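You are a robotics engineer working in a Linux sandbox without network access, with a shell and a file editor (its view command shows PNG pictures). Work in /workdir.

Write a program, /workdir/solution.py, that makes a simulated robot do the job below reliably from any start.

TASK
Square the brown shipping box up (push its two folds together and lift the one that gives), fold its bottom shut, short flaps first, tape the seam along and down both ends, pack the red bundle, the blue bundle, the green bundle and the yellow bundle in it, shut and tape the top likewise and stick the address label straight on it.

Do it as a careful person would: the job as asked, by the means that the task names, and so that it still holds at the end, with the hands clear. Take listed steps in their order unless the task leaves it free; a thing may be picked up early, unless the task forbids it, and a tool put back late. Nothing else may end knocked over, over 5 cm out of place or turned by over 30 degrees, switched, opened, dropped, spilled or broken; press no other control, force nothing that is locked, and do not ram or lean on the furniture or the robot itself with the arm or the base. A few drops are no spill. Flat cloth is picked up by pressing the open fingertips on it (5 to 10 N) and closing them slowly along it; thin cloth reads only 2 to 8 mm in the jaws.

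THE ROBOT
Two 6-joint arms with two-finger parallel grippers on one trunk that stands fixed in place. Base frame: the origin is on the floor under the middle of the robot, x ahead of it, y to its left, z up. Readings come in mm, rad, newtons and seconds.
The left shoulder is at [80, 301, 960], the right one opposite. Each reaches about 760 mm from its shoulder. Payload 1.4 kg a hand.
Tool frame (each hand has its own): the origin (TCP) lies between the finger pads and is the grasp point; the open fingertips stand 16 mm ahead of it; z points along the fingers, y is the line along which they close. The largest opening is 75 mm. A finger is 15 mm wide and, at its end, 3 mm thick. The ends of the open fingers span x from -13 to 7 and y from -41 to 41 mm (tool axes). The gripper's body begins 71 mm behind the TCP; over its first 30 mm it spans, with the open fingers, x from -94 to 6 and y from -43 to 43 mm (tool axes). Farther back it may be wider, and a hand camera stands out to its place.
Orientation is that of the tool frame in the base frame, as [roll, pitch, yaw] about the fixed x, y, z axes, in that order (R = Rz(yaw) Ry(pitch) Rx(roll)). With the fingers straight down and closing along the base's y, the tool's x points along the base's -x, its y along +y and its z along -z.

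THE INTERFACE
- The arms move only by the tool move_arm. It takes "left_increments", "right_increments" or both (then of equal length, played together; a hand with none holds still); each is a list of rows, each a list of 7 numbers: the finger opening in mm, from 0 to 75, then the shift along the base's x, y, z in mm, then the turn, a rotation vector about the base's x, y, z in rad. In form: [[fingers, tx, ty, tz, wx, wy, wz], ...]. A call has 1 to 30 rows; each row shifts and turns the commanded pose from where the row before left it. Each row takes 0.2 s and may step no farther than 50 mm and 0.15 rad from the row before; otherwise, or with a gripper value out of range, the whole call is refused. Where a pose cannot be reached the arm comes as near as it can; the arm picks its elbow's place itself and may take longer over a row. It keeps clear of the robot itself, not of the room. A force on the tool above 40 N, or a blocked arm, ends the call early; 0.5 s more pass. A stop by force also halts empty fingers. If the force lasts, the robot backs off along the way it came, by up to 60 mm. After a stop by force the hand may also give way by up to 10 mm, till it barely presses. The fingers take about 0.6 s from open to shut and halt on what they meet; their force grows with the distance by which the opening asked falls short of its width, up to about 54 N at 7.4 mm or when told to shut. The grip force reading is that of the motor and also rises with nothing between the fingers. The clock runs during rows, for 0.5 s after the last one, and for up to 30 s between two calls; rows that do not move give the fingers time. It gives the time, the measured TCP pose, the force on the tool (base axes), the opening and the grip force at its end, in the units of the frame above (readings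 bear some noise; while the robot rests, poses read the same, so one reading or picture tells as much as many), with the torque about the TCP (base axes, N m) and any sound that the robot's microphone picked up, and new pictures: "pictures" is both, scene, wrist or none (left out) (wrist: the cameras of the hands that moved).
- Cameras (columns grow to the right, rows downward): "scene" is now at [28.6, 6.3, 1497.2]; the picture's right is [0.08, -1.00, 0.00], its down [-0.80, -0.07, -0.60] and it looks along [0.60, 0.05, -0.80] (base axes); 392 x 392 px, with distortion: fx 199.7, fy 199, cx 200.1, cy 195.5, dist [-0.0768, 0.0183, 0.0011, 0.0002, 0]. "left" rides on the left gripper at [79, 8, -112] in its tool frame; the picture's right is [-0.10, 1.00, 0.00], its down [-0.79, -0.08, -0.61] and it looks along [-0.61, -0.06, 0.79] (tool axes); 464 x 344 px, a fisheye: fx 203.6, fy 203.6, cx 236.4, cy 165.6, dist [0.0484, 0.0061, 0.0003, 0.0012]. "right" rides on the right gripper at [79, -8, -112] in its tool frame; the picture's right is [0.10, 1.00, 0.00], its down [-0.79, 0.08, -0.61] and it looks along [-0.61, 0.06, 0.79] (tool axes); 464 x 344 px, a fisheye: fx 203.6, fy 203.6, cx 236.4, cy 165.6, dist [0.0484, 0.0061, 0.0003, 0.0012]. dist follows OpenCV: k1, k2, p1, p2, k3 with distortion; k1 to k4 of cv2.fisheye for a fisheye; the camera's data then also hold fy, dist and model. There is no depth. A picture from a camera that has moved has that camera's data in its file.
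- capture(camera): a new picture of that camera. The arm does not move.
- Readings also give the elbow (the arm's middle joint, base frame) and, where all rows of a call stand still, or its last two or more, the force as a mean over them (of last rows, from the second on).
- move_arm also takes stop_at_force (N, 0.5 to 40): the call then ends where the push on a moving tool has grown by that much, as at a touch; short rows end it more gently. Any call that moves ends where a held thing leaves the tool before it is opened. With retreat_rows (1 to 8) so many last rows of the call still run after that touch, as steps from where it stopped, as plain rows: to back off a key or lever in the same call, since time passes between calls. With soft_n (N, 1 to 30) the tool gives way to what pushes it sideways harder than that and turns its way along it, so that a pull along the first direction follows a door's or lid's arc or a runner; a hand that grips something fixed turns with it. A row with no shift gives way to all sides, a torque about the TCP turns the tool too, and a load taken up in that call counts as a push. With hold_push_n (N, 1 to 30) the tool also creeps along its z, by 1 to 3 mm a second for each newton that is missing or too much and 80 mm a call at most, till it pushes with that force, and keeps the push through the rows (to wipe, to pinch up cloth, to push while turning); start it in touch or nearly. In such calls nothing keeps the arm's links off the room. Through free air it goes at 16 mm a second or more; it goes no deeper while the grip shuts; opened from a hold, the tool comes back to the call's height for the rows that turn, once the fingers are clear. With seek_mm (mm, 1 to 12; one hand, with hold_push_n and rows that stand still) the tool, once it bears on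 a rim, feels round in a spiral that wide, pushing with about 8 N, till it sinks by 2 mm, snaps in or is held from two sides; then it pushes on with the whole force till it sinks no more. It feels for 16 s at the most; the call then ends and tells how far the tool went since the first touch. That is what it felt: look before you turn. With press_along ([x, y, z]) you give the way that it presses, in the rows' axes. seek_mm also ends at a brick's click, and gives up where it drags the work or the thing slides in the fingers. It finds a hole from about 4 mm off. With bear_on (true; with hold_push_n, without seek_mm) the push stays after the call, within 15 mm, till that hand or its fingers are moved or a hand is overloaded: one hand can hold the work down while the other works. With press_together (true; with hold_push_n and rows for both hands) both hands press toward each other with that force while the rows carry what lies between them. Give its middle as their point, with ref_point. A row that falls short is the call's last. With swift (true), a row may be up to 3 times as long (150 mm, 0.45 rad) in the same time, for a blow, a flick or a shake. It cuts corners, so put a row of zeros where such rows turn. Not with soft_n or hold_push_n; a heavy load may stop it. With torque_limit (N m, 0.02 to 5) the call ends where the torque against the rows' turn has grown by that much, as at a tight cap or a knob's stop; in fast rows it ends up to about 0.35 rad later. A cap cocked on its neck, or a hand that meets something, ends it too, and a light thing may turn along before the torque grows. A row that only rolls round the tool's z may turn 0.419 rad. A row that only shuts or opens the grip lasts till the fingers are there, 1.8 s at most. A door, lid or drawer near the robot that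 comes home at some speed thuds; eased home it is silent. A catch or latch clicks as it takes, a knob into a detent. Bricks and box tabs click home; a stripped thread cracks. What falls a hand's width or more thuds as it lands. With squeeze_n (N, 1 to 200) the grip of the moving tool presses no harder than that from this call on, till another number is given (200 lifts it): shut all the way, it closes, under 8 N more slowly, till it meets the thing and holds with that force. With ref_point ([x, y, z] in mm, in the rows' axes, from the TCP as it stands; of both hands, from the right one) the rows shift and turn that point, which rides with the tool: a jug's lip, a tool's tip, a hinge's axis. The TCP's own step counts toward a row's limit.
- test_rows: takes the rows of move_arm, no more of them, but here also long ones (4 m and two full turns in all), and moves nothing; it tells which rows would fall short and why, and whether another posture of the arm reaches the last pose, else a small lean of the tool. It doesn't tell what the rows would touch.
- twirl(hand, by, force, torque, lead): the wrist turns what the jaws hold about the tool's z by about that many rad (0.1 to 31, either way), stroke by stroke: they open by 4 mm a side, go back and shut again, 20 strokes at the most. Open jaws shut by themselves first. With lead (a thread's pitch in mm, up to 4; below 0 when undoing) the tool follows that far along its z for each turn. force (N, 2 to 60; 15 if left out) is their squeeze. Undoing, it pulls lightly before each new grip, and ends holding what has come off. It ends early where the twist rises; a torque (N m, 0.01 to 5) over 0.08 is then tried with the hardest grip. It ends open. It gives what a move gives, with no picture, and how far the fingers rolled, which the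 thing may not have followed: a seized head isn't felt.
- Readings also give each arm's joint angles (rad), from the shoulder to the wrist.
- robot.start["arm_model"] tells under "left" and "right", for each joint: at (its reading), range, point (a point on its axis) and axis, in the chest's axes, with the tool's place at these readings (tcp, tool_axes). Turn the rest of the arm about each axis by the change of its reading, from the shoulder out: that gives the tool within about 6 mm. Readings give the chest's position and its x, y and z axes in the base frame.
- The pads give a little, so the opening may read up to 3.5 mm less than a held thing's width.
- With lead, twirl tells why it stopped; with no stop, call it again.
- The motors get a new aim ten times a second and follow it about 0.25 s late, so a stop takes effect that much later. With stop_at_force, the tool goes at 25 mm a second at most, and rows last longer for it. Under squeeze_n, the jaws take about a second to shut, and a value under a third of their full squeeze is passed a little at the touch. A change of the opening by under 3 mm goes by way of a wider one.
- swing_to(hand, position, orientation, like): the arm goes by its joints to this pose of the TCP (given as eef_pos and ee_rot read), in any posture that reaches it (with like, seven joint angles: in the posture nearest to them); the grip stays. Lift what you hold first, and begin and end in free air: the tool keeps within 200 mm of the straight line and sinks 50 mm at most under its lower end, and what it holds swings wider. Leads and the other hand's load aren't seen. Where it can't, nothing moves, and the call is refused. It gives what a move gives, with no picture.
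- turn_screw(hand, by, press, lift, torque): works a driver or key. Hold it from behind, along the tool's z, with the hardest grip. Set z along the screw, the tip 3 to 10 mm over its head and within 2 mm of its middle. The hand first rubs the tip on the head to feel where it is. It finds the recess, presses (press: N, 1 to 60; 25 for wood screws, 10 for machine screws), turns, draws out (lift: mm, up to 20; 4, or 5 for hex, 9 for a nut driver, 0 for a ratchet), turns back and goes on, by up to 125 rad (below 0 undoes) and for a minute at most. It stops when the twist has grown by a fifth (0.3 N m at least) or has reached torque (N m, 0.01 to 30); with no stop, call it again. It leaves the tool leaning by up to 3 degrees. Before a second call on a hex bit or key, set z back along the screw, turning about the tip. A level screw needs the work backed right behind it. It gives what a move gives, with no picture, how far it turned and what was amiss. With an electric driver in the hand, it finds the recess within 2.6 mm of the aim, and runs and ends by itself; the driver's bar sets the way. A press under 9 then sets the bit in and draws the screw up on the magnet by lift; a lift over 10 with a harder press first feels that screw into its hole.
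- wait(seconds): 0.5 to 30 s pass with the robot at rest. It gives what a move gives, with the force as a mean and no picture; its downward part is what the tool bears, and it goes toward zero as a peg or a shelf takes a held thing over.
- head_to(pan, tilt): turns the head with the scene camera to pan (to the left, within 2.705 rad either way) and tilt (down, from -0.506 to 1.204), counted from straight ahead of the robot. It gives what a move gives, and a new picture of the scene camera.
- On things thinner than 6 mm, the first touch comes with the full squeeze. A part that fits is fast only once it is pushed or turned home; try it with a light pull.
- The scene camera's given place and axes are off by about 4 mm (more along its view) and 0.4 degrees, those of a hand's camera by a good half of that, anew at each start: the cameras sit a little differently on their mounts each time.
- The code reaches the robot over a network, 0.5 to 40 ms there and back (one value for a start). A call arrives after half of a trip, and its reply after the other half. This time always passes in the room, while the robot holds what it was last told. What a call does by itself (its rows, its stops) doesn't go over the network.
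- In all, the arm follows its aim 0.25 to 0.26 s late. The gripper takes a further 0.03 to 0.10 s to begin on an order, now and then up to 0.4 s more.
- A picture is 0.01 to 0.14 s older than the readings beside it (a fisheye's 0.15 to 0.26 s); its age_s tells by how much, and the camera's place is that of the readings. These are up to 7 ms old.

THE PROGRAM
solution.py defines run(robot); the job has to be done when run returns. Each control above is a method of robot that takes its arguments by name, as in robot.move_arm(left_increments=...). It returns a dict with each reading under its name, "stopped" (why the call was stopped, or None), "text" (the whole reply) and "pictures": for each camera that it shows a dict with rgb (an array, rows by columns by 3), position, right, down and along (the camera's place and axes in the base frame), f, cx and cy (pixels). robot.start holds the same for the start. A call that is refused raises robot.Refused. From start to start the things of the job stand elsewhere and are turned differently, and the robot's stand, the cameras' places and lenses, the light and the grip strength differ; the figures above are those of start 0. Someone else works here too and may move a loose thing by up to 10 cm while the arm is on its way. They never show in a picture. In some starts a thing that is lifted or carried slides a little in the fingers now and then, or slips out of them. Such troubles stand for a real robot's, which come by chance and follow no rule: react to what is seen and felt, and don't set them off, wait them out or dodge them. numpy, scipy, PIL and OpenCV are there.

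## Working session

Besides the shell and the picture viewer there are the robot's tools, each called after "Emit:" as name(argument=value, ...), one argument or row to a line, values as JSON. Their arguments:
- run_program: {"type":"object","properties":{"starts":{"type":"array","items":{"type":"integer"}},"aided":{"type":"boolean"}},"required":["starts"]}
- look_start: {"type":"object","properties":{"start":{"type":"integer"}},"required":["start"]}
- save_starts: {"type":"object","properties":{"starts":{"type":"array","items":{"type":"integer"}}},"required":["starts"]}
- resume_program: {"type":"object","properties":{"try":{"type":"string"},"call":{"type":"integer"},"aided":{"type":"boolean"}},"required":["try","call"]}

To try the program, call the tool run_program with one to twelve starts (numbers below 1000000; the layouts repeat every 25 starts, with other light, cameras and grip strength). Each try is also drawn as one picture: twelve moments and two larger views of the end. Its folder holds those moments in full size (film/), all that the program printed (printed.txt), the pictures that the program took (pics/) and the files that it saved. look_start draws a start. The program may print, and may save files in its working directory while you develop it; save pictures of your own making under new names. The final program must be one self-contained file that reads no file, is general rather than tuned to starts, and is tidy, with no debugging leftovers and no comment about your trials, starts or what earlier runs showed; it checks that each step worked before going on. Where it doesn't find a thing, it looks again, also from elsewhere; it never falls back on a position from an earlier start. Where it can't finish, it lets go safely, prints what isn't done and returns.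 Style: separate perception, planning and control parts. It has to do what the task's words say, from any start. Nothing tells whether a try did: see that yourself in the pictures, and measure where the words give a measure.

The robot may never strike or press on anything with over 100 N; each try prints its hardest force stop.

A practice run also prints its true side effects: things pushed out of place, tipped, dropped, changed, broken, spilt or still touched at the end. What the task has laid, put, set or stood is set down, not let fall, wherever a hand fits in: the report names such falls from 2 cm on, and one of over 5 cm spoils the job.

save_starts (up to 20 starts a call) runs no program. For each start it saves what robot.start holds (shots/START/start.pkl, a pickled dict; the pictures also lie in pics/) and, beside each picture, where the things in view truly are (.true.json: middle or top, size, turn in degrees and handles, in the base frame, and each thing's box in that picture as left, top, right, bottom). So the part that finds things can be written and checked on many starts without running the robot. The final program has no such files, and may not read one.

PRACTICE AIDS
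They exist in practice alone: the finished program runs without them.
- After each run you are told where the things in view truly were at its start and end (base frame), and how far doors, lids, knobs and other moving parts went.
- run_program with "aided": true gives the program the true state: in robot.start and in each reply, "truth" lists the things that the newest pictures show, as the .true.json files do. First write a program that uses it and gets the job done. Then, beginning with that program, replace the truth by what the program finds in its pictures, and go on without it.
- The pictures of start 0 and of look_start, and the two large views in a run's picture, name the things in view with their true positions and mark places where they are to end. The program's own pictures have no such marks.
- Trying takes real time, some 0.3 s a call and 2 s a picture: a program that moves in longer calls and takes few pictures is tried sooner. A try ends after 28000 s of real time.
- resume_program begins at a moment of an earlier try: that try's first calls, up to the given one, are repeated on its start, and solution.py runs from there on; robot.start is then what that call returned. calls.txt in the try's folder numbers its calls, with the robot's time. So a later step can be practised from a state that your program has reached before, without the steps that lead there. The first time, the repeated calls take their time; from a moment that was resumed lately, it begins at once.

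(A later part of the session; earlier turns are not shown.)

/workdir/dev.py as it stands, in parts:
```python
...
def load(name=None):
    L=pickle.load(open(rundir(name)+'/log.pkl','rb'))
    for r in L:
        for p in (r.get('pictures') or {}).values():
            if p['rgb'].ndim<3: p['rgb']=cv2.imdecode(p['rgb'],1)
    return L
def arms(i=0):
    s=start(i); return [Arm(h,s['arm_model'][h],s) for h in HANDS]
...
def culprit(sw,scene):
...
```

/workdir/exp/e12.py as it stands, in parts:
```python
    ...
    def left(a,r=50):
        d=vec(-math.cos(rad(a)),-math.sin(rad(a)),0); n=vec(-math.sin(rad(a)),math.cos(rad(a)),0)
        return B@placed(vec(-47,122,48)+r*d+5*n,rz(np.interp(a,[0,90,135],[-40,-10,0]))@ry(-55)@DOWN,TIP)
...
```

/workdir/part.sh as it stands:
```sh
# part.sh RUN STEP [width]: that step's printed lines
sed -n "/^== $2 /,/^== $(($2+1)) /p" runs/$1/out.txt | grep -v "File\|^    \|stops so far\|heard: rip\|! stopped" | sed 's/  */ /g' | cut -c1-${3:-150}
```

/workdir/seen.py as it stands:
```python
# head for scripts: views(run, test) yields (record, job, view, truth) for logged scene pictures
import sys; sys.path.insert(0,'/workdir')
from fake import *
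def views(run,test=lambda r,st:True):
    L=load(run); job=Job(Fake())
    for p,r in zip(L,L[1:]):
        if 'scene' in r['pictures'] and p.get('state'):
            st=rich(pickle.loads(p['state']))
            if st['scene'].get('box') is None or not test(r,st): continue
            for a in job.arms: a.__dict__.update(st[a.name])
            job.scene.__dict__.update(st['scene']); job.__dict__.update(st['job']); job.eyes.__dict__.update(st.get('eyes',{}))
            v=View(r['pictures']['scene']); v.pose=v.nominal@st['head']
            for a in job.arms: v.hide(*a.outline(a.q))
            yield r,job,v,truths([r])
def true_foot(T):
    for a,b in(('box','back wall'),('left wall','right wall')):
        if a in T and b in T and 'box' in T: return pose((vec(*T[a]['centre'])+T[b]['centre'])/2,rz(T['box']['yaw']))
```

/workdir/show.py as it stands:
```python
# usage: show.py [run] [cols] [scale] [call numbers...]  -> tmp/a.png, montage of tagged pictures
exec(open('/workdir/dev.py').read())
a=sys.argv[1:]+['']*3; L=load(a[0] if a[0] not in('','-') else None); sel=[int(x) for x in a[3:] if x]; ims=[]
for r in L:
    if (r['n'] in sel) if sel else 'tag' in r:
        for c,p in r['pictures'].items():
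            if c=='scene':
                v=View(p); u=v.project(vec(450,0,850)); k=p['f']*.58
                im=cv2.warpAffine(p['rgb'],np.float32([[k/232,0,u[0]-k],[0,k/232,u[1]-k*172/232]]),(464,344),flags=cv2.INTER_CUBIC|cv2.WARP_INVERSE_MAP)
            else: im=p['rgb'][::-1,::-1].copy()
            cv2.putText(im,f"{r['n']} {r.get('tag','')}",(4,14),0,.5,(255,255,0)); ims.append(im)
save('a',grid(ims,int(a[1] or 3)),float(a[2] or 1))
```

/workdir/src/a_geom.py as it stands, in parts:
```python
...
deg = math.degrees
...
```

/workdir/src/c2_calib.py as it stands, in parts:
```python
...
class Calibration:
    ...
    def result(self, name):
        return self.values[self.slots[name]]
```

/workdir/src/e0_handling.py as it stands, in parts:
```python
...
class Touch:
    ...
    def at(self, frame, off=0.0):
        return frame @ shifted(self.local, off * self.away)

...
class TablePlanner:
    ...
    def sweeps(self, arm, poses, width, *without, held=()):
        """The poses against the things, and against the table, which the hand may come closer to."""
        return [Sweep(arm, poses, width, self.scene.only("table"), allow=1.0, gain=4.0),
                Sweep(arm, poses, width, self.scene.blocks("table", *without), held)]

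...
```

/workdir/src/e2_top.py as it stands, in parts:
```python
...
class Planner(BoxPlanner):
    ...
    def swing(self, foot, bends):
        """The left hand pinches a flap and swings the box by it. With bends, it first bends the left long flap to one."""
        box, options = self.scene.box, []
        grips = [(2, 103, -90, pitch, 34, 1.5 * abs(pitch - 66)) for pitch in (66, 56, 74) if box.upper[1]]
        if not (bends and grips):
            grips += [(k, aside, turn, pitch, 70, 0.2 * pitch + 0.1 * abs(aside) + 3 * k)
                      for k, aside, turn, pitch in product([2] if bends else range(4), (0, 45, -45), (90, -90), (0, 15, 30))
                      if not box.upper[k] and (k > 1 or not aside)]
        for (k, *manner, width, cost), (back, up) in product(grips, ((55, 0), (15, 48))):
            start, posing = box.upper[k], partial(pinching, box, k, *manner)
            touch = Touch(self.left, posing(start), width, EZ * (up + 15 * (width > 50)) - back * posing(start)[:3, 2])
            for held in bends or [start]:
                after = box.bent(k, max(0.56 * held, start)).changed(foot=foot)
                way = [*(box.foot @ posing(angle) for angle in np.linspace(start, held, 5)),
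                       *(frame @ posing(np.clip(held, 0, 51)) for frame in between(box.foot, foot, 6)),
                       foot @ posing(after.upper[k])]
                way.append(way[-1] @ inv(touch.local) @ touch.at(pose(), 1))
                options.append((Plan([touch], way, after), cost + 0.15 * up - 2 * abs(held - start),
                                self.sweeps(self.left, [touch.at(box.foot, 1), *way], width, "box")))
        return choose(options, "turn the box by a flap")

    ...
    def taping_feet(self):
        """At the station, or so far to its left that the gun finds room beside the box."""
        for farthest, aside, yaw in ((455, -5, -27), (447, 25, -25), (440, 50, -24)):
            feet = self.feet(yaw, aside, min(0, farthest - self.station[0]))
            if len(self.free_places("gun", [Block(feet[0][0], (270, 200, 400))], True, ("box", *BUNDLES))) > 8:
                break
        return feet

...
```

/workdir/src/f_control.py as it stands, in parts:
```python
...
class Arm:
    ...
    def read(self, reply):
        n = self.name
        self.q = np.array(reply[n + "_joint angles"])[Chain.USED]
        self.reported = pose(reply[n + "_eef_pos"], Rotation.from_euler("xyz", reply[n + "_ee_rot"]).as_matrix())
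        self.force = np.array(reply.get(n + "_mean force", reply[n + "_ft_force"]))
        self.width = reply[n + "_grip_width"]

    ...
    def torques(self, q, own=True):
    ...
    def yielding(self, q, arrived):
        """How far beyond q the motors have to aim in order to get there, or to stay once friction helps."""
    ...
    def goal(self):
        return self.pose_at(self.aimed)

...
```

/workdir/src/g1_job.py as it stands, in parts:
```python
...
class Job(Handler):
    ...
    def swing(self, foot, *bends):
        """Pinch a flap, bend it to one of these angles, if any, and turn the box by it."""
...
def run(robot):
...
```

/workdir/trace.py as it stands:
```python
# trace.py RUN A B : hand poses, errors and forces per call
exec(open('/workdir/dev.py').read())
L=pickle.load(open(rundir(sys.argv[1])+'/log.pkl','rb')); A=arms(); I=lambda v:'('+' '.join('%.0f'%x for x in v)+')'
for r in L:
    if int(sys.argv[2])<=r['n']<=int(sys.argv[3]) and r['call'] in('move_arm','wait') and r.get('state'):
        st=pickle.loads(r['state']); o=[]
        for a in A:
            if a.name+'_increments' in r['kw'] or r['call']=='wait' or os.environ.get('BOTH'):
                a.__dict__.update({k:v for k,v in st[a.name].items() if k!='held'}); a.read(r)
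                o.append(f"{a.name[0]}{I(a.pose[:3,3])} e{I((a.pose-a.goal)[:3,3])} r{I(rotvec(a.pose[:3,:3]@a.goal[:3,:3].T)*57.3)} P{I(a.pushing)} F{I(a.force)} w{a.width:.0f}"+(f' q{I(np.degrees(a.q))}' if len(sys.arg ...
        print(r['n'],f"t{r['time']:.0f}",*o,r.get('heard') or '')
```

Emit:
resume_program(
  try="061_start26",
  call=108,
  aided=true,
)

```text
start 26: the program ran to its end; ended at 259 s after 54 calls; force stops 0; side effects: none; picture: runs/062_start26/film.png
truly, at the start (base frame, mm): red bundle middle [452.0, 400.0, 757.0], turned 2.0 degrees; brown shipping box inside top [454.0, 226.0, 828.0], turned -91.0 degrees; blue bundle middle [502.0, 543.0, 757.0], turned 126.0 degrees; green bundle middle [739.0, 366.0, 757.0], turned -144.0 degrees; yellow bundle middle [625.0, 480.0, 757.0], turned 85.0 degrees; address label middle [511.0, -349.0, 815.0], turned -108.0 degrees; brown shipping box left bottom flap middle [409.0, 262.0, 749.0], turned to 0.0 degrees (shut 90.0, open 0.0); brown shipping box back bottom flap middle [402.0, 57.0, 752.0], turned to 0.0 degrees (shut 90.0, open 0.0); brown shipping box front bottom flap middle [404.0, 227.0, 742.0], turned to 0.0 degrees (shut 90.0, open 0.0); brown shipping box left wall middle [499.0, 260.0, 749.0], turned to 2.0 degrees (shut 90.0, open 0.0); brown shipping box back wall middle [496.0, 55.0, 752.0], turned to 178.0 degrees (shut 90.0, open 0.0); brown shipping box left top flap middle [589.0, 259.0, 749.0], turned to 0.0 degrees (shut 90.0, open 0.0); brown shipping box back top flap middle [590.0, 54.0, 752.0], turned to 0.0 degrees (shut 90.0, open 0.0); blue tape gun middle [565.0, -145.0, 769.0], turned -6.0 degrees
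truly, at the end (base frame, mm): brown shipping box middle [413.0, -6.0, 876.0], turned -25.0 degrees; red bundle middle [452.0, 400.0, 757.0], turned 2.0 degrees; brown shipping box inside top [450.0, 72.0, 921.0], turned -25.0 degrees; blue bundle middle [502.0, 543.0, 757.0], turned 126.0 degrees; green bundle middle [739.0, 366.0, 757.0], turned -144.0 degrees; yellow bundle middle [625.0, 480.0, 757.0], turned 85.0 degrees; address label middle [511.0, -349.0, 815.0], turned -108.0 degrees; brown shipping box front bottom flap middle [427.0, 25.0, 954.0], turned to 51.8 degrees (shut 90.0, open 0.0); brown shipping box back bottom flap middle [478.0, 117.0, 953.0], turned to 53.0 degrees (shut 90.0, open 0.0); brown shipping box back wall middle [492.0, 148.0, 876.0], turned to 92.3 degrees (shut 90.0, open 0.0); brown shipping box left bottom flap middle [381.0, 103.0, 923.0], turned to 90.2 degrees (shut 90.0, open 0.0); brown shipping box right bottom flap middle [525.0, 39.0, 922.0], turned to 91.4 degrees (shut 90.0, open 0.0); brown shipping box left wall middle [342.0, 123.0, 876.0], turned to 87.7 degrees (shut 90.0, open 0.0); brown shipping box front top flap middle [413.0, -5.0, 783.0], turned to 1.1 degrees (shut 90.0, open 0.0); brown shipping box back top flap middle [492.0, 148.0, 783.0], turned to 0.7 degrees (shut 90.0, open 0.0); brown shipping box left top flap middle [343.0, 122.0, 787.0], turned to 1.0 degrees (shut 90.0, open 0.0)
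truly, parts that move: brown shipping box left bottom flap turns from 90 (shut) to 0 (open) degrees: 0 at the start, 0 to 151.7 on the way, 90.2 at the end; brown shipping box back bottom flap turns from 90 (shut) to 0 (open) degrees: 0 at the start, -0.3 to 90.3 on the way, 53 at the end; brown shipping box front bottom flap turns from 90 (shut) to 0 (open) degrees: 0 at the start, -0.4 to 90.3 on the way, 51.8 at the end; brown shipping box left wall turns from 90 (shut) to 0 (open) degrees: 2 at the start, 2 to 135 on the way, 87.7 at the end; brown shipping box back wall turns from 90 (shut) to 0 (open) degrees: 178 at the start, 45 to 178 on the way, 92.3 at the end; brown shipping box left top flap turns from 90 (shut) to 0 (open) degrees: 0 at the start, 0 to 1.3 on the way, 1 at the end; brown shipping box back top flap turns from 90 (shut) to 0 (open) degrees: 0 at the start, 0 to 1.7 on the way, 0.7 at the end; brown shipping box right wall turns from 90 (shut) to 0 (open) degrees: 80.5 at the start, 80.5 to 91.6 on the way, 88.7 at the end
```

```bash
cd /workdir && sh part.sh 062_start26 4 200; python3 trace.py 062_start26 108 140 | cut -c1-160
```

```text
== 4 folding the bottom shut [108] t=172
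[109] see1 box [528 11] -75 moved2 err[ 8 6 -9] lw80 tilt90
[110] shear 78 lw80 tilt90
[111] see1 box [520 5] 26 moved0 err[-1 0 2] lw80 tilt90
[113] see1 box [519 4] 26 moved1 err[-1 -1 2] lw80 tilt90
[122] shear 90 lw91 tilt90
[123] see1 box [474 -4] -78 moved0 err[-1 0 1] lw91 tilt90
[124] see1 box [474 -4] -78 moved0 err[-1 0 1] lw91 tilt90
[126] see1 box [474 -4] -79 moved0 err[-1 0 0] lw91 tilt90
[133] see1 box [478 2] -77 moved7 err[-2 3 1] lb89 lw89 rb108 tilt90
[135] see1 box [479 -1] -78 moved3 err[-2 0 0] lb89 lw89 rb107 tilt90
[147] see1 box [442 81] -23 moved6 err[-8 3 1] kb39 lb89 lw88 rb91 tilt90
[148] see1 box [441 81] -23 moved1 err[-9 3 1] kb39 lb89 lw88 rb91 tilt90
[150] see1 box [444 77] -24 moved6 err[-6 -1 0] kb39 lb89 lw88 rb91 tilt90
[156] see1 box [446 71] -24 moved6 err[-4 -3 0] kb90 lb90 lw88 rb91 tilt90
[159] see1 box [448 70] -23 moved3 err[-2 -4 1] kb90 fb90 lb90 lw88 tilt90
[162] t=259.1 4: kbf=53 ktf=1 kw=92 box[413.0, -6.0, 876.0] yaw-25.0 tilt90 fbf=52 ftf=1 lbf=90 ltf=1 lw=88 rbf=91
END call 162 real 88 cpu 6
112 t181 l(444 162 873) e(0 1 -0) r(-0 1 0) P(0 0 0) F(4 -0 -1) w66 r(596 -149 882) e(5 1 4) r(-0 -2 -0) P(0 0 0) F(2 0 2) w66 
114 t182 l(443 162 873) e(0 1 -0) r(-0 0 0) P(0 0 0) F(2 1 -2) w66 r(595 -149 877) e(4 1 -1) r(-0 -1 -0) P(0 0 0) F(-6 2 0) w66 
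115 t182 r(593 -150 878) e(2 1 -0) r(-0 -0 -0) P(0 0 0) F(2 -0 0) w66 
116 t183 r(586 -150 866) e(-5 1 -12) r(0 2 0) P(0 0 0) F(4 -1 -1) w66 
117 t185 l(455 136 873) e(-1 2 0) r(0 0 0) P(0 0 0) F(-5 3 2) w66 r(575 -126 875) e(-3 -3 -3) r(-0 1 -0) P(0 0 0) F(7 -3 -2) w66 
118 t186 l(456 131 874) e(-0 -3 1) r(-0 0 -0) P(3 -7 0) F(-6 8 0) w66 r(572 -120 876) e(-6 4 -2) r(-0 1 0) P(-3 7 0) F(6 -7 -2) w66 
119 t190 l(441 134 875) e(1 -2 2) r(-0 -0 0) P(2 -7 0) F(-5 5 -0) w66 r(492 -140 877) e(-4 4 -1) r(0 1 1) P(-2 7 0) F(4 -6 -2) w66 
120 t191 l(441 138 875) e(1 2 2) r(0 -0 -0) P(0 0 0) F(-4 -1 0) w66 r(494 -143 878) e(-1 -0 -1) r(0 0 0) P(0 0 0) F(3 0 -3) w66 
121 t192 l(436 168 872) e(2 2 -1) r(0 0 1) P(0 0 0) F(-0 0 -2) w66 r(504 -171 881) e(2 2 3) r(-0 -1 -1) P(0 0 0) F(-2 1 -0) w66 
125 t198 l(410 165 983) e(2 1 1) r(-0 0 0) P(0 0 0) F(-0 0 -2) w0 r(480 -184 983) e(1 0 0) r(0 -0 -0) P(0 0 0) F(-2 0 -2) w0 
127 t199 l(415 166 987) e(4 0 4) r(0 -1 1) P(0 0 0) F(-3 -2 -1) w0 r(476 -185 981) e(-0 -0 -2) r(0 0 0) P(0 0 0) F(5 -2 2) w0 
128 t200 l(413 166 984) e(2 1 2) r(0 -0 0) P(0 0 0) F(-2 -1 -1) w0 
129 t200 l(412 166 983) e(0 1 0) r(0 0 -0) P(0 0 0) F(-2 -2 -1) w0 r(477 -184 982) e(1 0 -0) r(0 -0 0) P(0 0 0) F(5 -1 1) w0 
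130 t206 l(426 82 884) e(-3 5 0) r(1 1 0) P(-1 3 -2) F(-3 -0 1) w0 r(465 -97 882) e(1 -1 -2) r(-0 -0 -0) P(1 -3 -2) F(-5 0 0) w0 
131 t211 l(426 84 883) e(-4 7 -1) r(2 1 0) P(-1 3 -2) F(-3 0 1) w0 r(465 -98 881) e(1 -1 -2) r(-1 -0 -0) P(1 -3 -2) F(-5 -0 -0) w0 
132 t214 l(433 67 979) e(2 2 1) r(1 -0 1) P(0 0 0) F(4 -2 1) w0 r(455 -72 924) e(-2 -1 -7) r(-1 1 -0) P(0 -0 -2) F(4 1 1) w0 
134 t216 l(529 170 1011) e(1 -1 -0) r(1 0 -0) P(0 0 0) F(5 1 1) w34 
136 t217 l(536 168 1016) e(4 1 5) r(1 -1 1) P(0 0 0) F(-5 -1 -2) w34 
137 t218 l(534 167 1015) e(2 -0 4) r(0 -0 0) P(0 0 0) F(-3 -0 0) w34 
138 t219 l(533 167 1014) e(1 -1 3) r(-0 -0 -0) P(0 0 0) F(2 0 2) w34 
139 t220 l(538 121 987) e(-5 2 -2) r(-0 1 -1) P(0 0 0) F(-0 -0 2) w34 
140 t222 l(539 120 987) e(-4 2 -2) r(-1 1 -0) P(0 0 0) F(0 1 2) w3 
```

```bash
cd /workdir; sh part.sh 061_start39 11 130; sh part.sh 061_start58 11 130;  sh part.sh 061_start58 1 130
```

```text
== 11 folding the top shut [427] t=663
[428] see1 box [442 85] -27 moved8 err[-1 3 2] fb90 lb90 lw88 tilt90
[430] see1 box [440 86] -27 moved2 err[-3 4 2] kb90 lw88 rb90 tilt90
[440] see1 box [443 87] -26 moved8 err[-2 3 2] kb90 lw88 rb90 tilt90
[441] see1 box [444 88] -26 moved1 err[-1 4 2] kb90 lw88 rb90 tilt90
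[443] see1 box [445 91] -27 moved3 err[-1 7 1] kb90 fb90 rb90 tilt90
[452] see1 box [456 -5] -77 moved2 err[0 4 2] kb90 fb90 lb90 rb90 tilt90
[454] see1 box [456 -7] -76 moved1 err[-1 3 3] lb90 lw88 rb90 tilt90
[459] see1 box [458 -7] -78 moved3 err[2 2 1] kb90 fb90 lb90 lt104 lw88 rt91 tilt90
[461] see1 box [456 -7] -77 moved2 err[0 3 2] kb90 fb90 lb90 lt104 lw88 rt91 tilt90
[472] see1 box [438 20] -27 moved3 err[-6 5 2] kt32 lt82 lw88 rb90 rt91 tilt90
[473] see1 box [440 19] -27 moved2 err[-4 4 2] kt32 lt82 lw88 rb90 rt91 tilt90
[475] see1 box [441 18] -27 moved2 err[-3 3 2] kb90 kt32 fb90 lt82 lw88 rb90 rt91 tilt90
[480] see1 box [441 14] -28 moved5 err[-4 2 0] kb90 kt34 fb90 lb90 lt83 lw88 rt91 tilt90
Trying again: a long flap jams.
[486] see1 box [436 17] -21 moved6 tilt90
[487] see1 box [436 17] -21 moved0 tilt90
[489] see1 box [433 19] -22 moved3 err[-5 4 1] kb90 kt32 fb90 lt82 rb90 rt91 tilt90
[497] see1 box [474 -3] -73 moved17 err[-3 3 2] kb90 kt29 fb90 lt82 rb90 rt91 tilt90
[499] see1 box [475 -3] -74 moved1 err[-2 3 1] kb90 kt29 fb90 lb90 lt82 lw88 tilt90
[506] see1 box [476 -4] -73 moved1 err[-1 2 2] kb90 kt29 fb90 lb90 lt105 lw88 rt91 tilt90
[508] see1 box [476 -4] -72 moved0 err[-2 2 3] kb90 kt29 fb90 lb90 lt105 lw88 rt91 tilt90
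[517] see1 box [437 18] -29 moved3 err[-5 5 0] kt34 lt83 lw88 rb90 rt91 tilt90
[518] see1 box [439 17] -28 moved2 err[-3 4 1] kt34 lt83 lw88 rb90 rt91 tilt90
[520] see1 box [438 15] -28 moved2 err[-4 2 1] kb90 kt34 fb90 lt83 lw88 rt91 tilt90
[525] see1 box [439 17] -29 moved2 err[-3 4 0] kb90 kt90 lb90 lt90 rb90 rt91 tilt90
[528] see1 box [441 18] -28 moved2 err[-1 5 1] kb90 kt90 fb90 ft90 lt90 rb90 rt91 tilt90
[531] t=840.7 11: kbf=90 ktf=53 kw=92 box[402.0, -64.0, 792.0] yaw151.0 tilt90 fbf=90 ftf=51 ltf=89 lw=88 rtf=91 rw=88
== 12 taping the top [531] t=841
== 11 folding the top shut [506] t=793
[507] see1 box [451 73] -25 moved11 err[ 7 -1 2] fb90 lb90 lt-6 lw88 tilt90
[509] see1 box [451 72] -26 moved1 err[ 7 -2 1] kb90 lt-6 lw88 rb90 tilt90
[519] see1 box [445 77] -24 moved4 err[ 7 -2 2] kb90 lt-6 lw88 rb90 tilt90
[520] see1 box [444 77] -24 moved2 err[ 5 -2 2] kb90 lt-6 lw88 rb90 tilt90
[522] see1 box [445 78] -26 moved2 err[7 0 0] fb90 lt-6 lw88 rb90 tilt90
[532] see1 box [466 -6] -78 moved8 err[ 7 -2 0] kb90 fb90 lt-6 rb90 tilt90
[534] see1 box [466 -7] -78 moved1 err[ 8 -3 0] lb90 lt-6 lw88 rb90 tilt90
Trying again: the right short flap doesn't fold far enough.
[544] see1 box [480 14] -82 moved26 tilt90
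[545] see1 box [480 14] -82 moved0 tilt90
[547] see1 box [480 14] -82 moved0 err[ 7 -1 0] kb90 lb90 lt37 lw88 rb90 rt84 tilt90
[554] see1 box [480 23] -84 moved8 err[ 7 -2 0] fb90 lb90 lt102 lw88 rb90 rt89 tilt90
[556] see1 box [481 22] -84 moved1 err[ 8 -2 0] kb90 fb90 lb90 lt102 lw88 rt89 tilt90
[566] see1 box [426 16] -28 moved10 err[0 1 1] kb90 kt38 lt84 lw88 rb90 rt89 tilt90
[567] see1 box [427 16] -28 moved1 err[1 1 1] kb90 kt38 lt84 lw88 rb90 rt89 tilt90
[569] see1 box [430 13] -28 moved5 err[ 4 -2 1] kb90 kt38 fb90 lt84 lw88 rt89 tilt90
[575] see1 box [427 6] -25 moved7 err[3 0 1] kb90 kt90 lb90 lt90 rb90 rt90 tilt90
[578] see1 box [429 6] -24 moved2 err[5 0 2] kb90 kt90 fb90 ft90 lt90 rb90 rt90 tilt90
[581] t=926.5 11: kbf=90 ktf=53 kw=92 box[389.0, -73.0, 792.0] yaw154.0 tilt90 fbf=90 ftf=51 ltf=89 rbf=90 rtf=89 rw=88
== 12 taping the top [581] t=926
== 1 making room [30] t=43
[31] see1 box [485 -31] 28 moved0 tilt0
[38] see2 gun [ 417 -343] 3 moved1 err[ 2 2 -1] 
[53] see1 gun [ 553 -373] -79 moved9 
[58] see2 red [369 320] -145 moved6 err[-1 0 1] 
[72] see1 red [557 404] -139 moved11 err[-1 -5 -1] 
[77] see2 green [591 256] -36 moved8 err[0 4 1] 
[93] see1 green [338 511] 65 moved12 err[ 3 -4 -2] 
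[94] see1 box [486 -31] 28 moved1 tilt0
[96] see1 box [486 -33] 27 moved2 err[ 6 -3 0] tilt0
[107] see1 box [466 -26] 9 moved26 err[ 6 -2 0] tilt0
[108] see1 box [466 -26] 9 moved0 err[ 6 -2 0] tilt0
[110] see1 box [466 -26] 9 moved0 err[ 6 -2 0] tilt0
[121] see1 box [456 -26] 4 moved17 err[ 5 -2 0] tilt0
[122] see1 box [456 -26] 3 moved1 err[ 6 -2 -1] tilt0
[124] see1 box [455 -25] 4 moved1 err[ 5 -2 0] tilt0
[135] see1 box [452 -25] 3 moved13 err[ 6 -2 0] tilt0
Trying again: the flat box doesn't slide.
[139] see1 box [451 -25] 2 moved2 tilt0
== 2 squaring the box up [140] t=189
```

```bash
cd /workdir && cat flapsat.py; python3 flapsat.py 061_start58 532 547; python3 trace.py 061_start58 535 541 | cut -c1-160; echo; python3 trace.py 061_start39 462 482 | cut -c1-160; for r in runs/060_* runs/061_*; do echo -n "${r#runs/06} "; for s in 4 11; do sh part.sh ${r#runs/} $s 200 | grep -o " -2[0-9] moved.* k[bt][2-4][0-9] .*" | head -1 | grep -o "k[bt][2-4][0-9]\|lt[0-9]*" | tr '\n' ' '; done; echo -n "| "; done
```

```text
# flapsat.py RUN A B : true angles of the upper flaps (far, near, left, right), shear and box pose at each scene picture
exec(open('/workdir/dev.py').read())
from fake import rich
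L=pickle.load(open(rundir(sys.argv[1])+'/log.pkl','rb'))
for r in L:
    if r['call']=='capture' and int(sys.argv[2])<=r['n']<=int(sys.argv[3]) and r.get('state'):
        box=rich(pickle.loads(r['state']))['scene']['box']; T={t['name'].replace('brown shipping box','').strip():t for t in r['truth']}
        end='top' if box.lower==Carton.SHUT else 'bottom'; fl={}
        for k,t in T.items():
            if end+' flap' in k:
                p=apply(inv(box.foot),t['pivot']); fl[(0 if p[0]>0 else 1) if k[0] in 'lr' else (2 if p[1]>0 else 3)]=t['now']
        c=[(vec(*T[a]['centre'])+T[b]['centre'])/2 for a,b in(('','back wall'),('left wall','right wall')) if a in T and b in T]
        print(r['n'],*r['pictures'],[fl.get(k) for k in range(4)],'shear',[T[k]['now'] for k in('left wall','right wall') if k in T][:1],*c[:1],T.get('') and (wrap(T['']['yaw'],180),T['']['tilt']),'model',box.foot[:2,3].round(),round(box.yaw),[(k[:3],apply(inv(box.foot),t['centre']).round().astype(int).tolist()) for k,t in T.items() if 'bundle' in k and len(sys.argv)>4 and np.hypot(*(box.foot[:2,3]-t['centre'][:2]))<150])
532 scene [-5.8, 0.5, 0.9, -0.0] shear [87.8] [458.5  -4.  792.5] (-78.0, 90) model [466.  -6.] -78 []
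534 scene [-5.8, 0.5, 0.9, -0.0] shear [87.8] [458.5  -4.  792.5] (-78.0, 90) model [466.  -7.] -78 []
544 scene [None, None, None, None] shear [] (-82.0, 90) model [480.  14.] -82 []
545 scene [None, None, None, None] shear [] (-82.0, 90) model [480.  14.] -82 []
547 scene [36.6, 83.9, 0.3, 0.7] shear [87.8] [472.5  15.5 792.5] (-82.0, 90) model [480.  14.] -82 []
535 t836 l(428 171 901) e(-2 3 2) r(0 -0 1) P(0 0 0) F(-4 -0 -1) w0 r(469 -189 898) e(-1 -1 -0) r(-0 1 0) P(0 0 0) F(5 -2 -0) w0 
536 t836 l(429 170 897) e(-0 3 -1) r(0 0 0) P(0 0 0) F(-4 -1 -1) w0 
537 t837 l(430 168 898) e(0 0 -1) r(1 -0 -0) P(0 0 0) F(-5 1 0) w0 
538 t843 l(444 87 800) e(-4 8 -0) r(1 1 0) P(-1 3 -2) F(-3 0 2) w0 r(455 -79 874) e(5 -5 30) r(2 0 -2) P(0 -2 -7) F(-6 -5 18) w0 
539 t848 l(444 88 799) e(-4 9 -1) r(1 1 0) P(-1 3 -2) F(-4 0 2) w0 r(456 -80 873) e(6 -6 29) r(1 -0 -2) P(0 -2 -7) F(-5 -5 19) w0 
540 t851 l(450 69 893) e(-0 2 -0) r(1 0 0) P(0 0 0) F(4 -2 0) w0 r(456 -80 874) e(6 -6 28) r(0 -0 -2) P(0 -1 -3) F(2 -4 15) w0 
541 t853 l(448 68 894) e(-2 0 0) r(-0 0 -0) P(0 0 0) F(4 -2 0) w14 r(461 -77 871) e(11 -3 24) r(1 -2 -2) P(0 0 0) F(-0 -2 5) w14 

462 t719 l(503 164 919) e(-3 2 -9) r(1 1 0) P(0 0 0) F(5 2 -1) w34 
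463 t720 l(505 163 925) e(-1 1 -3) r(1 -0 0) P(0 0 0) F(2 1 -1) w34 
464 t721 l(505 163 926) e(-1 1 -1) r(0 0 0) P(0 0 0) F(2 2 -2) w34 
465 t722 l(515 114 908) e(-2 0 3) r(-1 0 -0) P(0 0 0) F(-1 1 1) w34 
466 t724 l(516 114 908) e(-2 0 3) r(-1 0 -0) P(0 0 0) F(-1 2 3) w3 
467 t730 l(461 98 875) e(-4 -3 2) r(-1 0 -2) P(0 0 0) F(0 2 4) w3 
468 t733 r(478 -221 898) e(1 -2 2) r(-0 -1 -0) P(0 0 0) F(-6 1 -0) w0 
469 t736 l(368 110 899) e(1 -3 5) r(0 -1 -1) P(0 0 0) F(1 -2 0) w3 
470 t738 l(366 112 894) e(-1 -2 0) r(-0 0 -1) P(0 0 0) F(1 -2 -1) w34 
471 t739 l(318 119 918) e(1 -6 5) r(-1 -1 -1) P(0 0 0) F(2 -1 -0) w34 
474 t744 l(494 132 909) e(-1 0 -1) r(1 0 0) P(0 0 0) F(1 -0 0) w75 r(369 -106 904) e(-1 -1 1) r(-0 0 -0) P(0 0 0) F(3 1 -0) w0 
476 t745 l(495 130 910) e(-1 0 -0) r(1 -0 0) P(0 0 0) F(-5 2 -1) w75 r(369 -106 904) e(-2 -0 1) r(0 0 -0) P(0 0 0) F(1 -1 0) w0 
477 t746 r(371 -108 903) e(-1 -2 0) r(0 0 -1) P(0 0 0) F(-3 -1 0) w0 
478 t747 l(481 107 895) e(-1 3 -0) r(0 0 0) P(0 0 0) F(4 2 0) w75 r(388 -77 907) e(1 -1 -0) r(-0 -0 0) P(0 0 0) F(-2 -3 1) w0 
479 t750 l(508 119 844) e(39 40 -1) r(6 -7 7) P(-0 -0 -8) F(3 9 11) w75 
481 t752 l(506 139 904) e(3 -2 -2) r(-0 -1 1) P(0 0 0) F(-2 -0 -1) w75 
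482 t754 r(359 -136 970) e(5 2 3) r(0 -1 -0) P(0 0 0) F(-1 0 -2) w0 
0_start25 kb40 lt90 kt37 lt83 lt90 | 0_start27 kb39 lt90 kt38 lt84 lt90 | 0_start28 kb40 lt90 kt34 lt83 lt90 | 0_start29 kb39 lt90 kt34 lt83 lt90 | 0_start30 kb39 lt90 | 0_start31 kb40 lt90 kt35 lt83 lt90 | 0_start32 kb39 lt90 kt34 lt82 lt90 | 0_start33 kb39 lt90 kt38 lt84 lt90 | 0_start34 kb39 lt90 kt34 lt83 lt90 | 0_start35 kb39 lt90 kt37 lt83 lt90 | 0_start36 kb39 lt90 kt37 lt83 lt90 | 0_start37 kb39 lt90 kt38 lt84 lt90 | 1_start26 | 1_start38 kb40 lt90 kt35 lt83 lt90 | 1_start39 kb40 lt90 kt32 lt82 lt90 | 1_start50 kb40 lt90 kt35 lt83 lt90 | 1_start52 kb39 lt90 kt37 lt83 lt90 | 1_start53 kb40 lt90 kt35 lt83 lt90 | 1_start54 kb40 lt90 kt35 lt83 lt90 | 1_start55 kb40 lt90 kt39 lt84 lt90 | 1_start56 kb39 lt90 kt32 lt82 lt90 | 1_start57 kb40 lt90 kt34 lt83 lt90 | 1_start58 kb39 lt90 kt38 lt84 lt90 | 1_start59 kb39 lt90 kt34 lt84 lt90 | 
```

```bash
cd /workdir && cat > tmp/t3.py <<'E'
exec(open('/workdir/seen.py').read())
import re
def one(run):
    L=[x for x in views(run,lambda r,st:st['scene']['packed'] and st['scene']['box'].upper==(88,88,0,0))]
    if not L: return ''
    r,job,v,T=L[-1]; p=job.plan.swing(job.plan.taping_feet[0][0],(72,69,66,62)); box=job.scene.box; t=p.touches[0]
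    sw=job.plan.sweeps(job.left,[t.at(box.foot,1),*p.way],t.width,'box')[0]
    kt=re.search(r' -2\d moved.* kt([2-4]\d) ',open(f'/workdir/runs/{run}/out.txt').read())[1]
    return f"{run} kt{kt} held {p.result.upper[2]/.56:.0f} pitch {deg(math.acos(-t.local[2,2])):.0f} box {box.foot[:2,3].round()} {box.yaw:.0f} {culprit(sw,job.scene)} off{np.degrees(job.left.offsets[3:]).round()}"
import multiprocessing as mp
for l in mp.Pool(2).map(one,[r.split('/')[-1] for r in sorted(glob.glob('/workdir/runs/061*'))],1): print(l)
E
python3 tmp/t3.py
```

```text
061_start38 kt35 held 66 pitch 66 box [457.  -6.] -78 slack j4:6@5 box:-2@2/[ 6 17  6] off[1. 1. 1.]
061_start39 kt32 held 62 pitch 66 box [458.  -7.] -78 slack j3:11@13 box:-2@5/[  6 -32 -14] off[ 1.  2. -1.]
061_start50 kt35 held 66 pitch 66 box [458. -11.] -78 slack j4:5@5 box:-2@10/[-29 -32 -14] off[ 1. -1. -5.]
061_start52 kt37 held 69 pitch 66 box [463.  -2.] -78 slack j4:8@5 box:-2@8/[-79 -17 -45] off[-4. -1. -1.]
061_start53 kt35 held 66 pitch 66 box [458.  -7.] -78 slack j4:7@5 box:-2@11/[-14 -17  -4] off[ 0. -1.  1.]
061_start54 kt35 held 66 pitch 66 box [475.  -9.] -79 slack j4:7@5 box:-2@10/[-29 -32 -14] off[ 4. -1. -4.]
061_start55 kt39 held 72 pitch 66 box [476.   4.] -76 slack j4:6@5 box:-2@11/[-35  28  -4] off[-2.  2. -2.]
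061_start56 kt32 held 62 pitch 66 box [464.  -8.] -78 slack j4:10@5 box:-2@8/[-79 -17 -45] off[ 2.  0. -1.]
061_start57 kt34 held 66 pitch 66 box [462.  -7.] -78 slack j4:6@5 box:-2@9/[-41 -35 -25] off[ 2.  0. -3.]
061_start58 kt38 held 72 pitch 66 box [480.  23.] -84 slack j3:13@13 box:-2@10/[-29  32 -14] off[-4. -1. -3.]
061_start59 kt34 held 66 pitch 66 box [466.  11.] -80 slack j4:8@5 box:-2@9/[-26 -35 -25] off[ 2. -3.  0.]
```

```bash
cd /workdir && sed -i 's/cost + 0.15 \* up - 2 \* abs(held - start)/cost + 0.15 * up - 4 * abs(held - start)/' src/e2_top.py && python3 tmp/t3.py; sh part.sh 061_start54 10 130;  sh part.sh 061_start55 5 130 | head -20
```

```text
061_start38 kt35 held 66 pitch 66 box [457.  -6.] -78 slack j4:6@5 box:-2@2/[ 6 17  6] off[1. 1. 1.]
061_start39 kt32 held 66 pitch 66 box [458.  -7.] -78 slack j4:5@5 box:-2@2/[ 6 17  6] off[ 1.  2. -1.]
061_start50 kt35 held 66 pitch 66 box [458. -11.] -78 slack j4:5@5 box:-2@10/[-29 -32 -14] off[ 1. -1. -5.]
061_start52 kt37 held 72 pitch 66 box [463.  -2.] -78 slack j4:4@5 box:-2@5/[-53 -39 -35] off[-4. -1. -1.]
061_start53 kt35 held 66 pitch 66 box [458.  -7.] -78 slack j4:7@5 box:-2@11/[-14 -17  -4] off[ 0. -1.  1.]
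061_start54 kt35 held 66 pitch 66 box [475.  -9.] -79 slack j4:7@5 box:-2@10/[-29 -32 -14] off[ 4. -1. -4.]
061_start55 kt39 held 72 pitch 66 box [476.   4.] -76 slack j4:6@5 box:-2@11/[-35  28  -4] off[-2.  2. -2.]
061_start56 kt32 held 66 pitch 66 box [464.  -8.] -78 slack j4:4@5 box:-2@8/[-79 -17 -45] off[ 2.  0. -1.]
061_start57 kt34 held 66 pitch 66 box [462.  -7.] -78 slack j4:6@5 box:-2@9/[-41 -35 -25] off[ 2.  0. -3.]
061_start58 kt38 held 72 pitch 66 box [480.  23.] -84 slack j3:13@13 box:-2@10/[-29  32 -14] off[-4. -1. -3.]
061_start59 kt34 held 66 pitch 66 box [466.  11.] -80 slack j4:8@5 box:-2@9/[-26 -35 -25] off[ 2. -3.  0.]
== 10 packing the yellow bundle [520] t=809
[522] see1 box [470 85] -26 moved1 tilt90
[529] see2 yellow [674 491] 145 moved3 err[-15 -1 1] 
[540] see1 box [469 86] -28 moved1 err[-9 -2 0] kb90 kt5 lb90 rb90 tilt90
[541] see1 yellow [608 479] 170 moved15 err[-9 -1 1] 
[545] see2 yellow [606 483] 170 moved5 err[-11 3 1] 
Trying again: the fingers came down on top of the yellow bundle.
[553] see1 box [469 86] -26 moved0 tilt90
[554] see1 yellow [607 477] 169 moved6 err[-10 -3 0] 
[558] see2 yellow [606 482] 169 moved5 err[-11 2 0] 
[566] see1 box [472 86] -27 moved3 err[-5 -2 1] kb90 kt5 lb90 lw88 tilt90
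[577] t=879.0 10: ktf=5 kw=92 box[448.0, 4.0, 792.0] yaw152.0 tilt90 fbf=90 ftf=-0 lbf=90 ltf=-1 lw=88 rtf=-1 rw=88
== 11 folding the top shut [577] t=879
== 5 taping the bottom [225] t=362
[227] see1 box [448 16] -24 moved1 tilt90
[228] tape ........................
[229] see1 box [449 16] -24 moved1 tilt90
[234] see2 gun [ 459 -383] -83 moved1 err[-2 9 1] 
[241] see1 box [450 16] -24 moved1 err[0 7 3] kb53 fb52 lb94 lw88 rb90 tilt90
[243] see1 box [449 16] -24 moved1 err[-1 7 3] kb53 fb52 lb94 lw88 rb90 tilt90
[247] see1 box [449 19] -25 moved2 err[-1 9 2] kb90 fb90 lb94 lw88 rb90 tilt90
Trying again: the tape gun has slid in the jaws.
[260] see1 box [452 12] -24 moved7 tilt90
[261] tape ........................
[262] see1 box [453 13] -25 moved1 tilt90
[263] see1 gun [ 580 -288] -69 moved11 
[267] see2 gun [ 583 -292] -69 moved5 err[-3 9 0] 
[277] see1 box [453 12] -25 moved1 err[0 7 2] kb53 fb53 lb94 lw88 rb90 tilt90
[279] see1 box [453 13] -24 moved1 err[0 8 3] kb53 fb53 lb94 lw88 rb90 tilt90
[284] see1 box [453 15] -25 moved2 err[-1 9 2] kb90 kt2 fb90 lb94 lw88 rb90 tilt90
 [307] ! heard: snap
[317] see1 box [458 10] -23 moved7 tilt90
[318] tape ########################
```

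```bash
cd /workdir && python3 trace.py 061_start54 542 564 q | cut -c1-170; python3 show.py 061_start54 2 1 545 558
```

```text
542 t839 l(599 481 836) e(0 1 -2) r(0 0 0) P(0 0 0) F(-7 -4 -0) w72 q(-20 64 37 52 79 -25) 
544 t840 l(599 481 836) e(-0 0 -2) r(0 0 -0) P(0 0 0) F(-6 -3 -1) w72 q(-20 64 37 53 79 -25) r(201 -561 1001) e(1 -1 1) r(0 1 -0) P(0 0 0) F(0 -0 0) w20 q(-58 15 83 83 92
546 t841 l(590 479 820) e(-6 -6 -19) r(-1 2 -1) P(0 0 0) F(6 2 -0) w72 q(-20 65 39 52 79 -25) 
547 t842 l(595 486 829) e(-1 1 -10) r(-0 1 -0) P(0 0 0) F(6 2 -1) w72 q(-21 65 38 52 79 -25) 
548 t842 l(597 486 837) e(-0 2 -2) r(-0 -0 -0) P(0 0 0) F(5 2 -0) w72 q(-21 64 38 52 79 -25) 
549 t844 l(617 486 780) e(9 4 13) r(1 -2 0) P(0 0 0) F(-2 0 1) w72 q(-20 70 39 42 79 -24) 
550 t846 l(619 487 778) e(10 4 11) r(1 -3 0) P(0 0 0) F(4 2 0) w75 q(-20 71 39 42 79 -24) r(201 -561 1001) e(1 -1 1) r(0 1 -0) P(0 0 0) F(0 0 -0) w34 q(-58 15 83 83 92 -1
551 t847 l(601 484 829) e(4 -0 4) r(0 -1 0) P(0 0 0) F(4 1 -1) w75 q(-20 64 41 49 79 -25) r(201 -561 1001) e(1 -1 1) r(0 1 -0) P(0 0 0) F(1 0 -1) w34 q(-58 15 83 83 92 -1
552 t850 l(200 556 1005) e(-0 -4 5) r(1 -0 -0) P(0 0 0) F(1 3 2) w75 q(-61 12 85 78 91 -8) 
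555 t854 l(603 476 836) e(5 -3 -2) r(0 -1 -0) P(0 0 0) F(-9 -2 -1) w72 q(-19 64 38 51 78 -26) 
557 t855 l(605 477 839) e(8 -2 1) r(0 -1 -1) P(0 0 0) F(-7 -3 -1) w72 q(-19 64 37 51 78 -26) r(201 -561 1001) e(1 -1 1) r(-0 1 -0) P(0 0 0) F(0 -0 -0) w34 q(-58 15 83 83 
559 t856 l(600 480 833) e(4 -3 -5) r(0 -0 -1) P(0 0 0) F(-1 -1 1) w72 q(-20 64 38 52 78 -26) 
560 t857 l(599 483 837) e(3 -1 -2) r(0 -0 -0) P(0 0 0) F(-6 -3 -2) w72 q(-20 64 37 52 78 -26) 
561 t858 l(599 484 837) e(2 1 -2) r(0 -0 -0) P(0 0 0) F(2 0 -1) w72 q(-20 64 37 52 78 -26) 
562 t859 l(606 482 767) e(-2 1 1) r(-1 0 1) P(0 0 0) F(-6 -2 1) w72 q(-20 71 39 44 78 -25) 
563 t861 l(612 484 768) e(3 2 2) r(-0 -1 1) P(0 0 0) F(-6 -2 0) w44 q(-20 72 38 44 78 -25) 
564 t863 l(598 483 843) e(1 -1 5) r(0 -1 0) P(0 0 0) F(8 2 -1) w44 q(-20 63 39 51 78 -26) 
```

View /workdir/tmp/a.png

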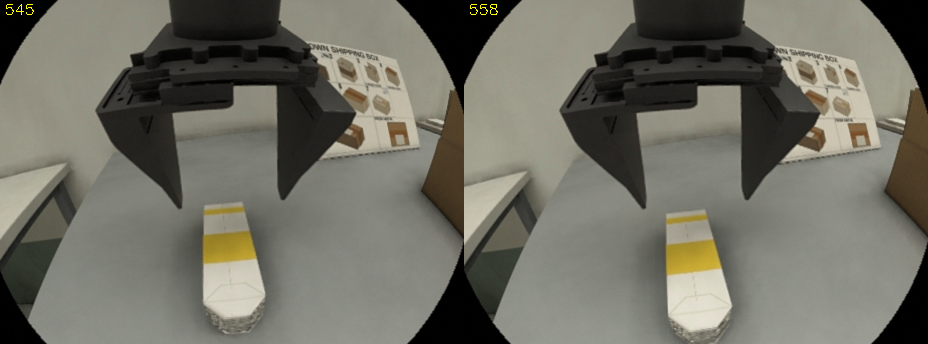

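```bash
cd /workdir && cat > tmp/t4.py <<'E'
exec(open('/workdir/dev.py').read())
def one(run):
    L=pickle.load(open(run+'/log.pkl','rb')); A=arms(); out=[]
    for a in A:
        seq=[]
        for r in L:
            if r['call']=='move_arm' and r.get('state') and a.name+'_increments' in r['kw']:
                st=pickle.loads(r['state']); a.__dict__.update({k:v for k,v in st[a.name].items() if k!='held'}); a.read(r)
                seq.append(dict(run=run[-11:],n=r['n'],arm=a.name,rows=len(r['kw'][a.name+'_increments']),aimed=a.aimed.copy(),q=a.q.copy(),trim=a.trim.copy(),trend=a.trend.copy(),e=(a.pose-a.goal)[:3,3],push=a.push.any(),thing=a.thing,goal=a.goal[:3,3],y=a.yielding(a.aimed,a.burdened),fr=a.LAG+a.LOAD_LAG*np.abs(a.torques(a.aimed))))
        out.append(seq)
    return out
import multiprocessing as mp
S=sum(mp.Pool(2).map(one,sorted(glob.glob('/workdir/runs/'+(sys.argv[1:] or ['06[01]'])[0]+'*')),1),[]); pickle.dump(S,open('/workdir/tmp/seq.pkl','wb'))
E
cat > tmp/t5.py <<'E'
import pickle,numpy as np
np.set_printoptions(precision=1,suppress=True,linewidth=170)
S=pickle.load(open('/workdir/tmp/seq.pkl','rb')); N=np.linalg.norm; G=[]
for s in S:
    iss=[i>0 and N(s[i]['aimed']-s[i-1]['aimed'])==0 and N(s[i]['trim']-s[i-1]['trim'])>0 for i in range(len(s))]
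    for i in range(1,len(s)-3):
        if iss[i] and not iss[i-1]:
            j=i+1 if iss[i+1] else i
            if not s[j+1]['push'] and s[i]['thing']!='gun': G.append((s[i-2],s[i-1],s[j],s[j+1]))
P=lambda x:np.percentile(x,[50,75,90,97,99,100])
for nm,sel in(('small move',lambda g:N(g[1]['goal']-g[0]['goal'])<15),('big move',lambda g:N(g[1]['goal']-g[0]['goal'])>=15)):
    g=[x for x in G if sel(x) and N(x[3]['goal']-x[2]['goal'])>10]; print(nm,len(g))
    for k,w in enumerate(('earlier','before','settled','next')): print('  ',w,P([N(x[k]['e']) for x in g]))
# joint response in one-row settles: lead beyond friction before/after
for j in range(6):
    X=[]
    for s in S:
        for a,b in zip(s,s[1:]):
            if b['rows']==1 and not b['push'] and not b['thing']:
                cmd=b['aimed'][j]+b['y'][j]+[0,.002,.005,0,0,0][j]; X.append(((cmd-a['q'][j])/b['fr'][j],(cmd-b['q'][j])/b['fr'][j],b['fr'][j]))
    X=np.array(X); sg=np.sign(X[:,0]); u,v=X[:,0]*sg,X[:,1]*sg
    print('j',j+1,'fr %.0f'%(1000*X[:,2].mean()),*[f'{lo}:{np.median(v[m]):.2f}±{np.std(v[m]):.2f}({m.sum()})' for lo in(.6,.8,1,1.2,1.5,2,2.5) for m in[(u>lo)&(u<lo*1.25)] if m.sum()>3])
E
python3 tmp/t4.py; python3 tmp/t5.py
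```

```text
small move 34
   earlier [ 7.   8.1  9.2  9.6 11.1 11.8]
   before [1.9 2.9 3.9 4.8 7.2 8.4]
   settled [2.  2.6 3.8 5.  6.3 6.9]
   next [ 5.8  6.8  8.6 10.  10.4 10.6]
big move 1
   earlier [1.2 1.2 1.2 1.2 1.2 1.2]
   before [23.1 23.1 23.1 23.1 23.1 23.1]
   settled [21.6 21.6 21.6 21.6 21.6 21.6]
   next [0. 0. 0. 0. 0. 0.]
j 1 fr 5 0.6:0.63±0.39(123) 0.8:0.84±0.28(153) 1:1.04±0.35(203) 1.2:1.22±0.32(261) 1.5:1.41±0.39(284) 2:1.78±0.58(316) 2.5:2.16±0.58(301)
j 2 fr 20 0.6:0.64±0.13(195) 0.8:0.87±0.12(261) 1:1.05±0.15(393) 1.2:1.21±0.20(415) 1.5:1.43±0.27(402) 2:1.73±0.37(205) 2.5:2.00±0.50(113)
j 3 fr 16 0.6:0.64±0.22(149) 0.8:0.85±0.33(231) 1:1.01±0.41(280) 1.2:1.19±0.40(301) 1.5:1.32±0.47(274) 2:1.60±0.60(229) 2.5:1.92±0.71(182)
j 4 fr 13 0.6:0.57±0.36(141) 0.8:0.83±0.36(161) 1:0.88±0.39(208) 1.2:1.09±0.48(252) 1.5:1.27±0.44(281) 2:1.58±0.54(295) 2.5:2.02±0.67(253)
j 5 fr 12 0.6:0.64±0.19(166) 0.8:0.83±0.17(262) 1:1.03±0.21(309) 1.2:1.17±0.23(333) 1.5:1.39±0.29(376) 2:1.75±0.37(249) 2.5:1.98±0.57(153)
j 6 fr 10 0.6:0.64±0.28(161) 0.8:0.75±0.26(161) 1:0.94±0.40(237) 1.2:1.09±0.41(257) 1.5:1.23±0.44(291) 2:1.49±0.55(273) 2.5:1.68±0.61(207)
```

```bash
cd /workdir && python3 - <<'E'
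s=open('/workdir/tmp/t5.py').read()
s=s.replace("and N(s[i]['trim']-s[i-1]['trim'])>0","and s[i]['rows']==1 and not s[i]['push']").replace("if b['rows']==1 and not","if b['rows']==1 and N(b['aimed']-a['aimed'])==0 and not").replace("+b['y'][j]+[0,.002,.005,0,0,0][j]","+b['y'][j]-b['trim'][j]+a['trim'][j]+[0,.002,.005,0,0,0][j]")
open('/workdir/tmp/t5.py','w').write(s)
E
python3 tmp/t5.py
```

```text
small move 759
   earlier [ 3.7  5.1  6.3  8.1  9.4 15.9]
   before [ 3.7  5.1  6.6  8.9 11.  20.8]
   settled [ 2.   3.1  4.4  6.   7.9 13. ]
   next [ 3.3  4.6  6.3  8.6 10.5 23.1]
big move 166
   earlier [ 3.   5.   6.8  8.1  9.6 38. ]
   before [ 3.3  4.1  5.8  7.4 11.6 23.1]
   settled [ 1.8  2.7  3.7  5.3  6.3 21.6]
   next [ 2.5  3.8  5.7  8.8 13.3 16.5]
j 1 fr 5 0.6:0.63±0.24(83) 0.8:0.83±0.24(110) 1:1.02±0.27(139) 1.2:1.23±0.27(201) 1.5:1.34±0.35(183) 2:1.70±0.44(226) 2.5:1.96±0.45(171)
j 2 fr 20 0.6:0.65±0.08(134) 0.8:0.87±0.11(199) 1:1.05±0.13(290) 1.2:1.19±0.16(285) 1.5:1.37±0.22(218) 2:1.61±0.30(107) 2.5:1.79±0.34(39)
j 3 fr 16 0.6:0.64±0.17(134) 0.8:0.85±0.18(174) 1:1.00±0.24(180) 1.2:1.14±0.30(188) 1.5:1.31±0.34(165) 2:1.60±0.48(110) 2.5:1.90±0.57(77)
j 4 fr 13 0.6:0.63±0.31(92) 0.8:0.83±0.28(129) 1:0.97±0.32(146) 1.2:1.12±0.33(168) 1.5:1.30±0.41(168) 2:1.55±0.48(184) 2.5:1.79±0.54(145)
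j 5 fr 12 0.6:0.66±0.11(106) 0.8:0.84±0.14(199) 1:1.06±0.18(199) 1.2:1.19±0.23(233) 1.5:1.43±0.26(215) 2:1.62±0.26(122) 2.5:1.75±0.46(51)
j 6 fr 10 0.6:0.64±0.17(129) 0.8:0.76±0.21(134) 1:0.94±0.27(181) 1.2:1.07±0.34(173) 1.5:1.19±0.37(195) 2:1.39±0.45(177) 2.5:1.44±0.50(102)
```

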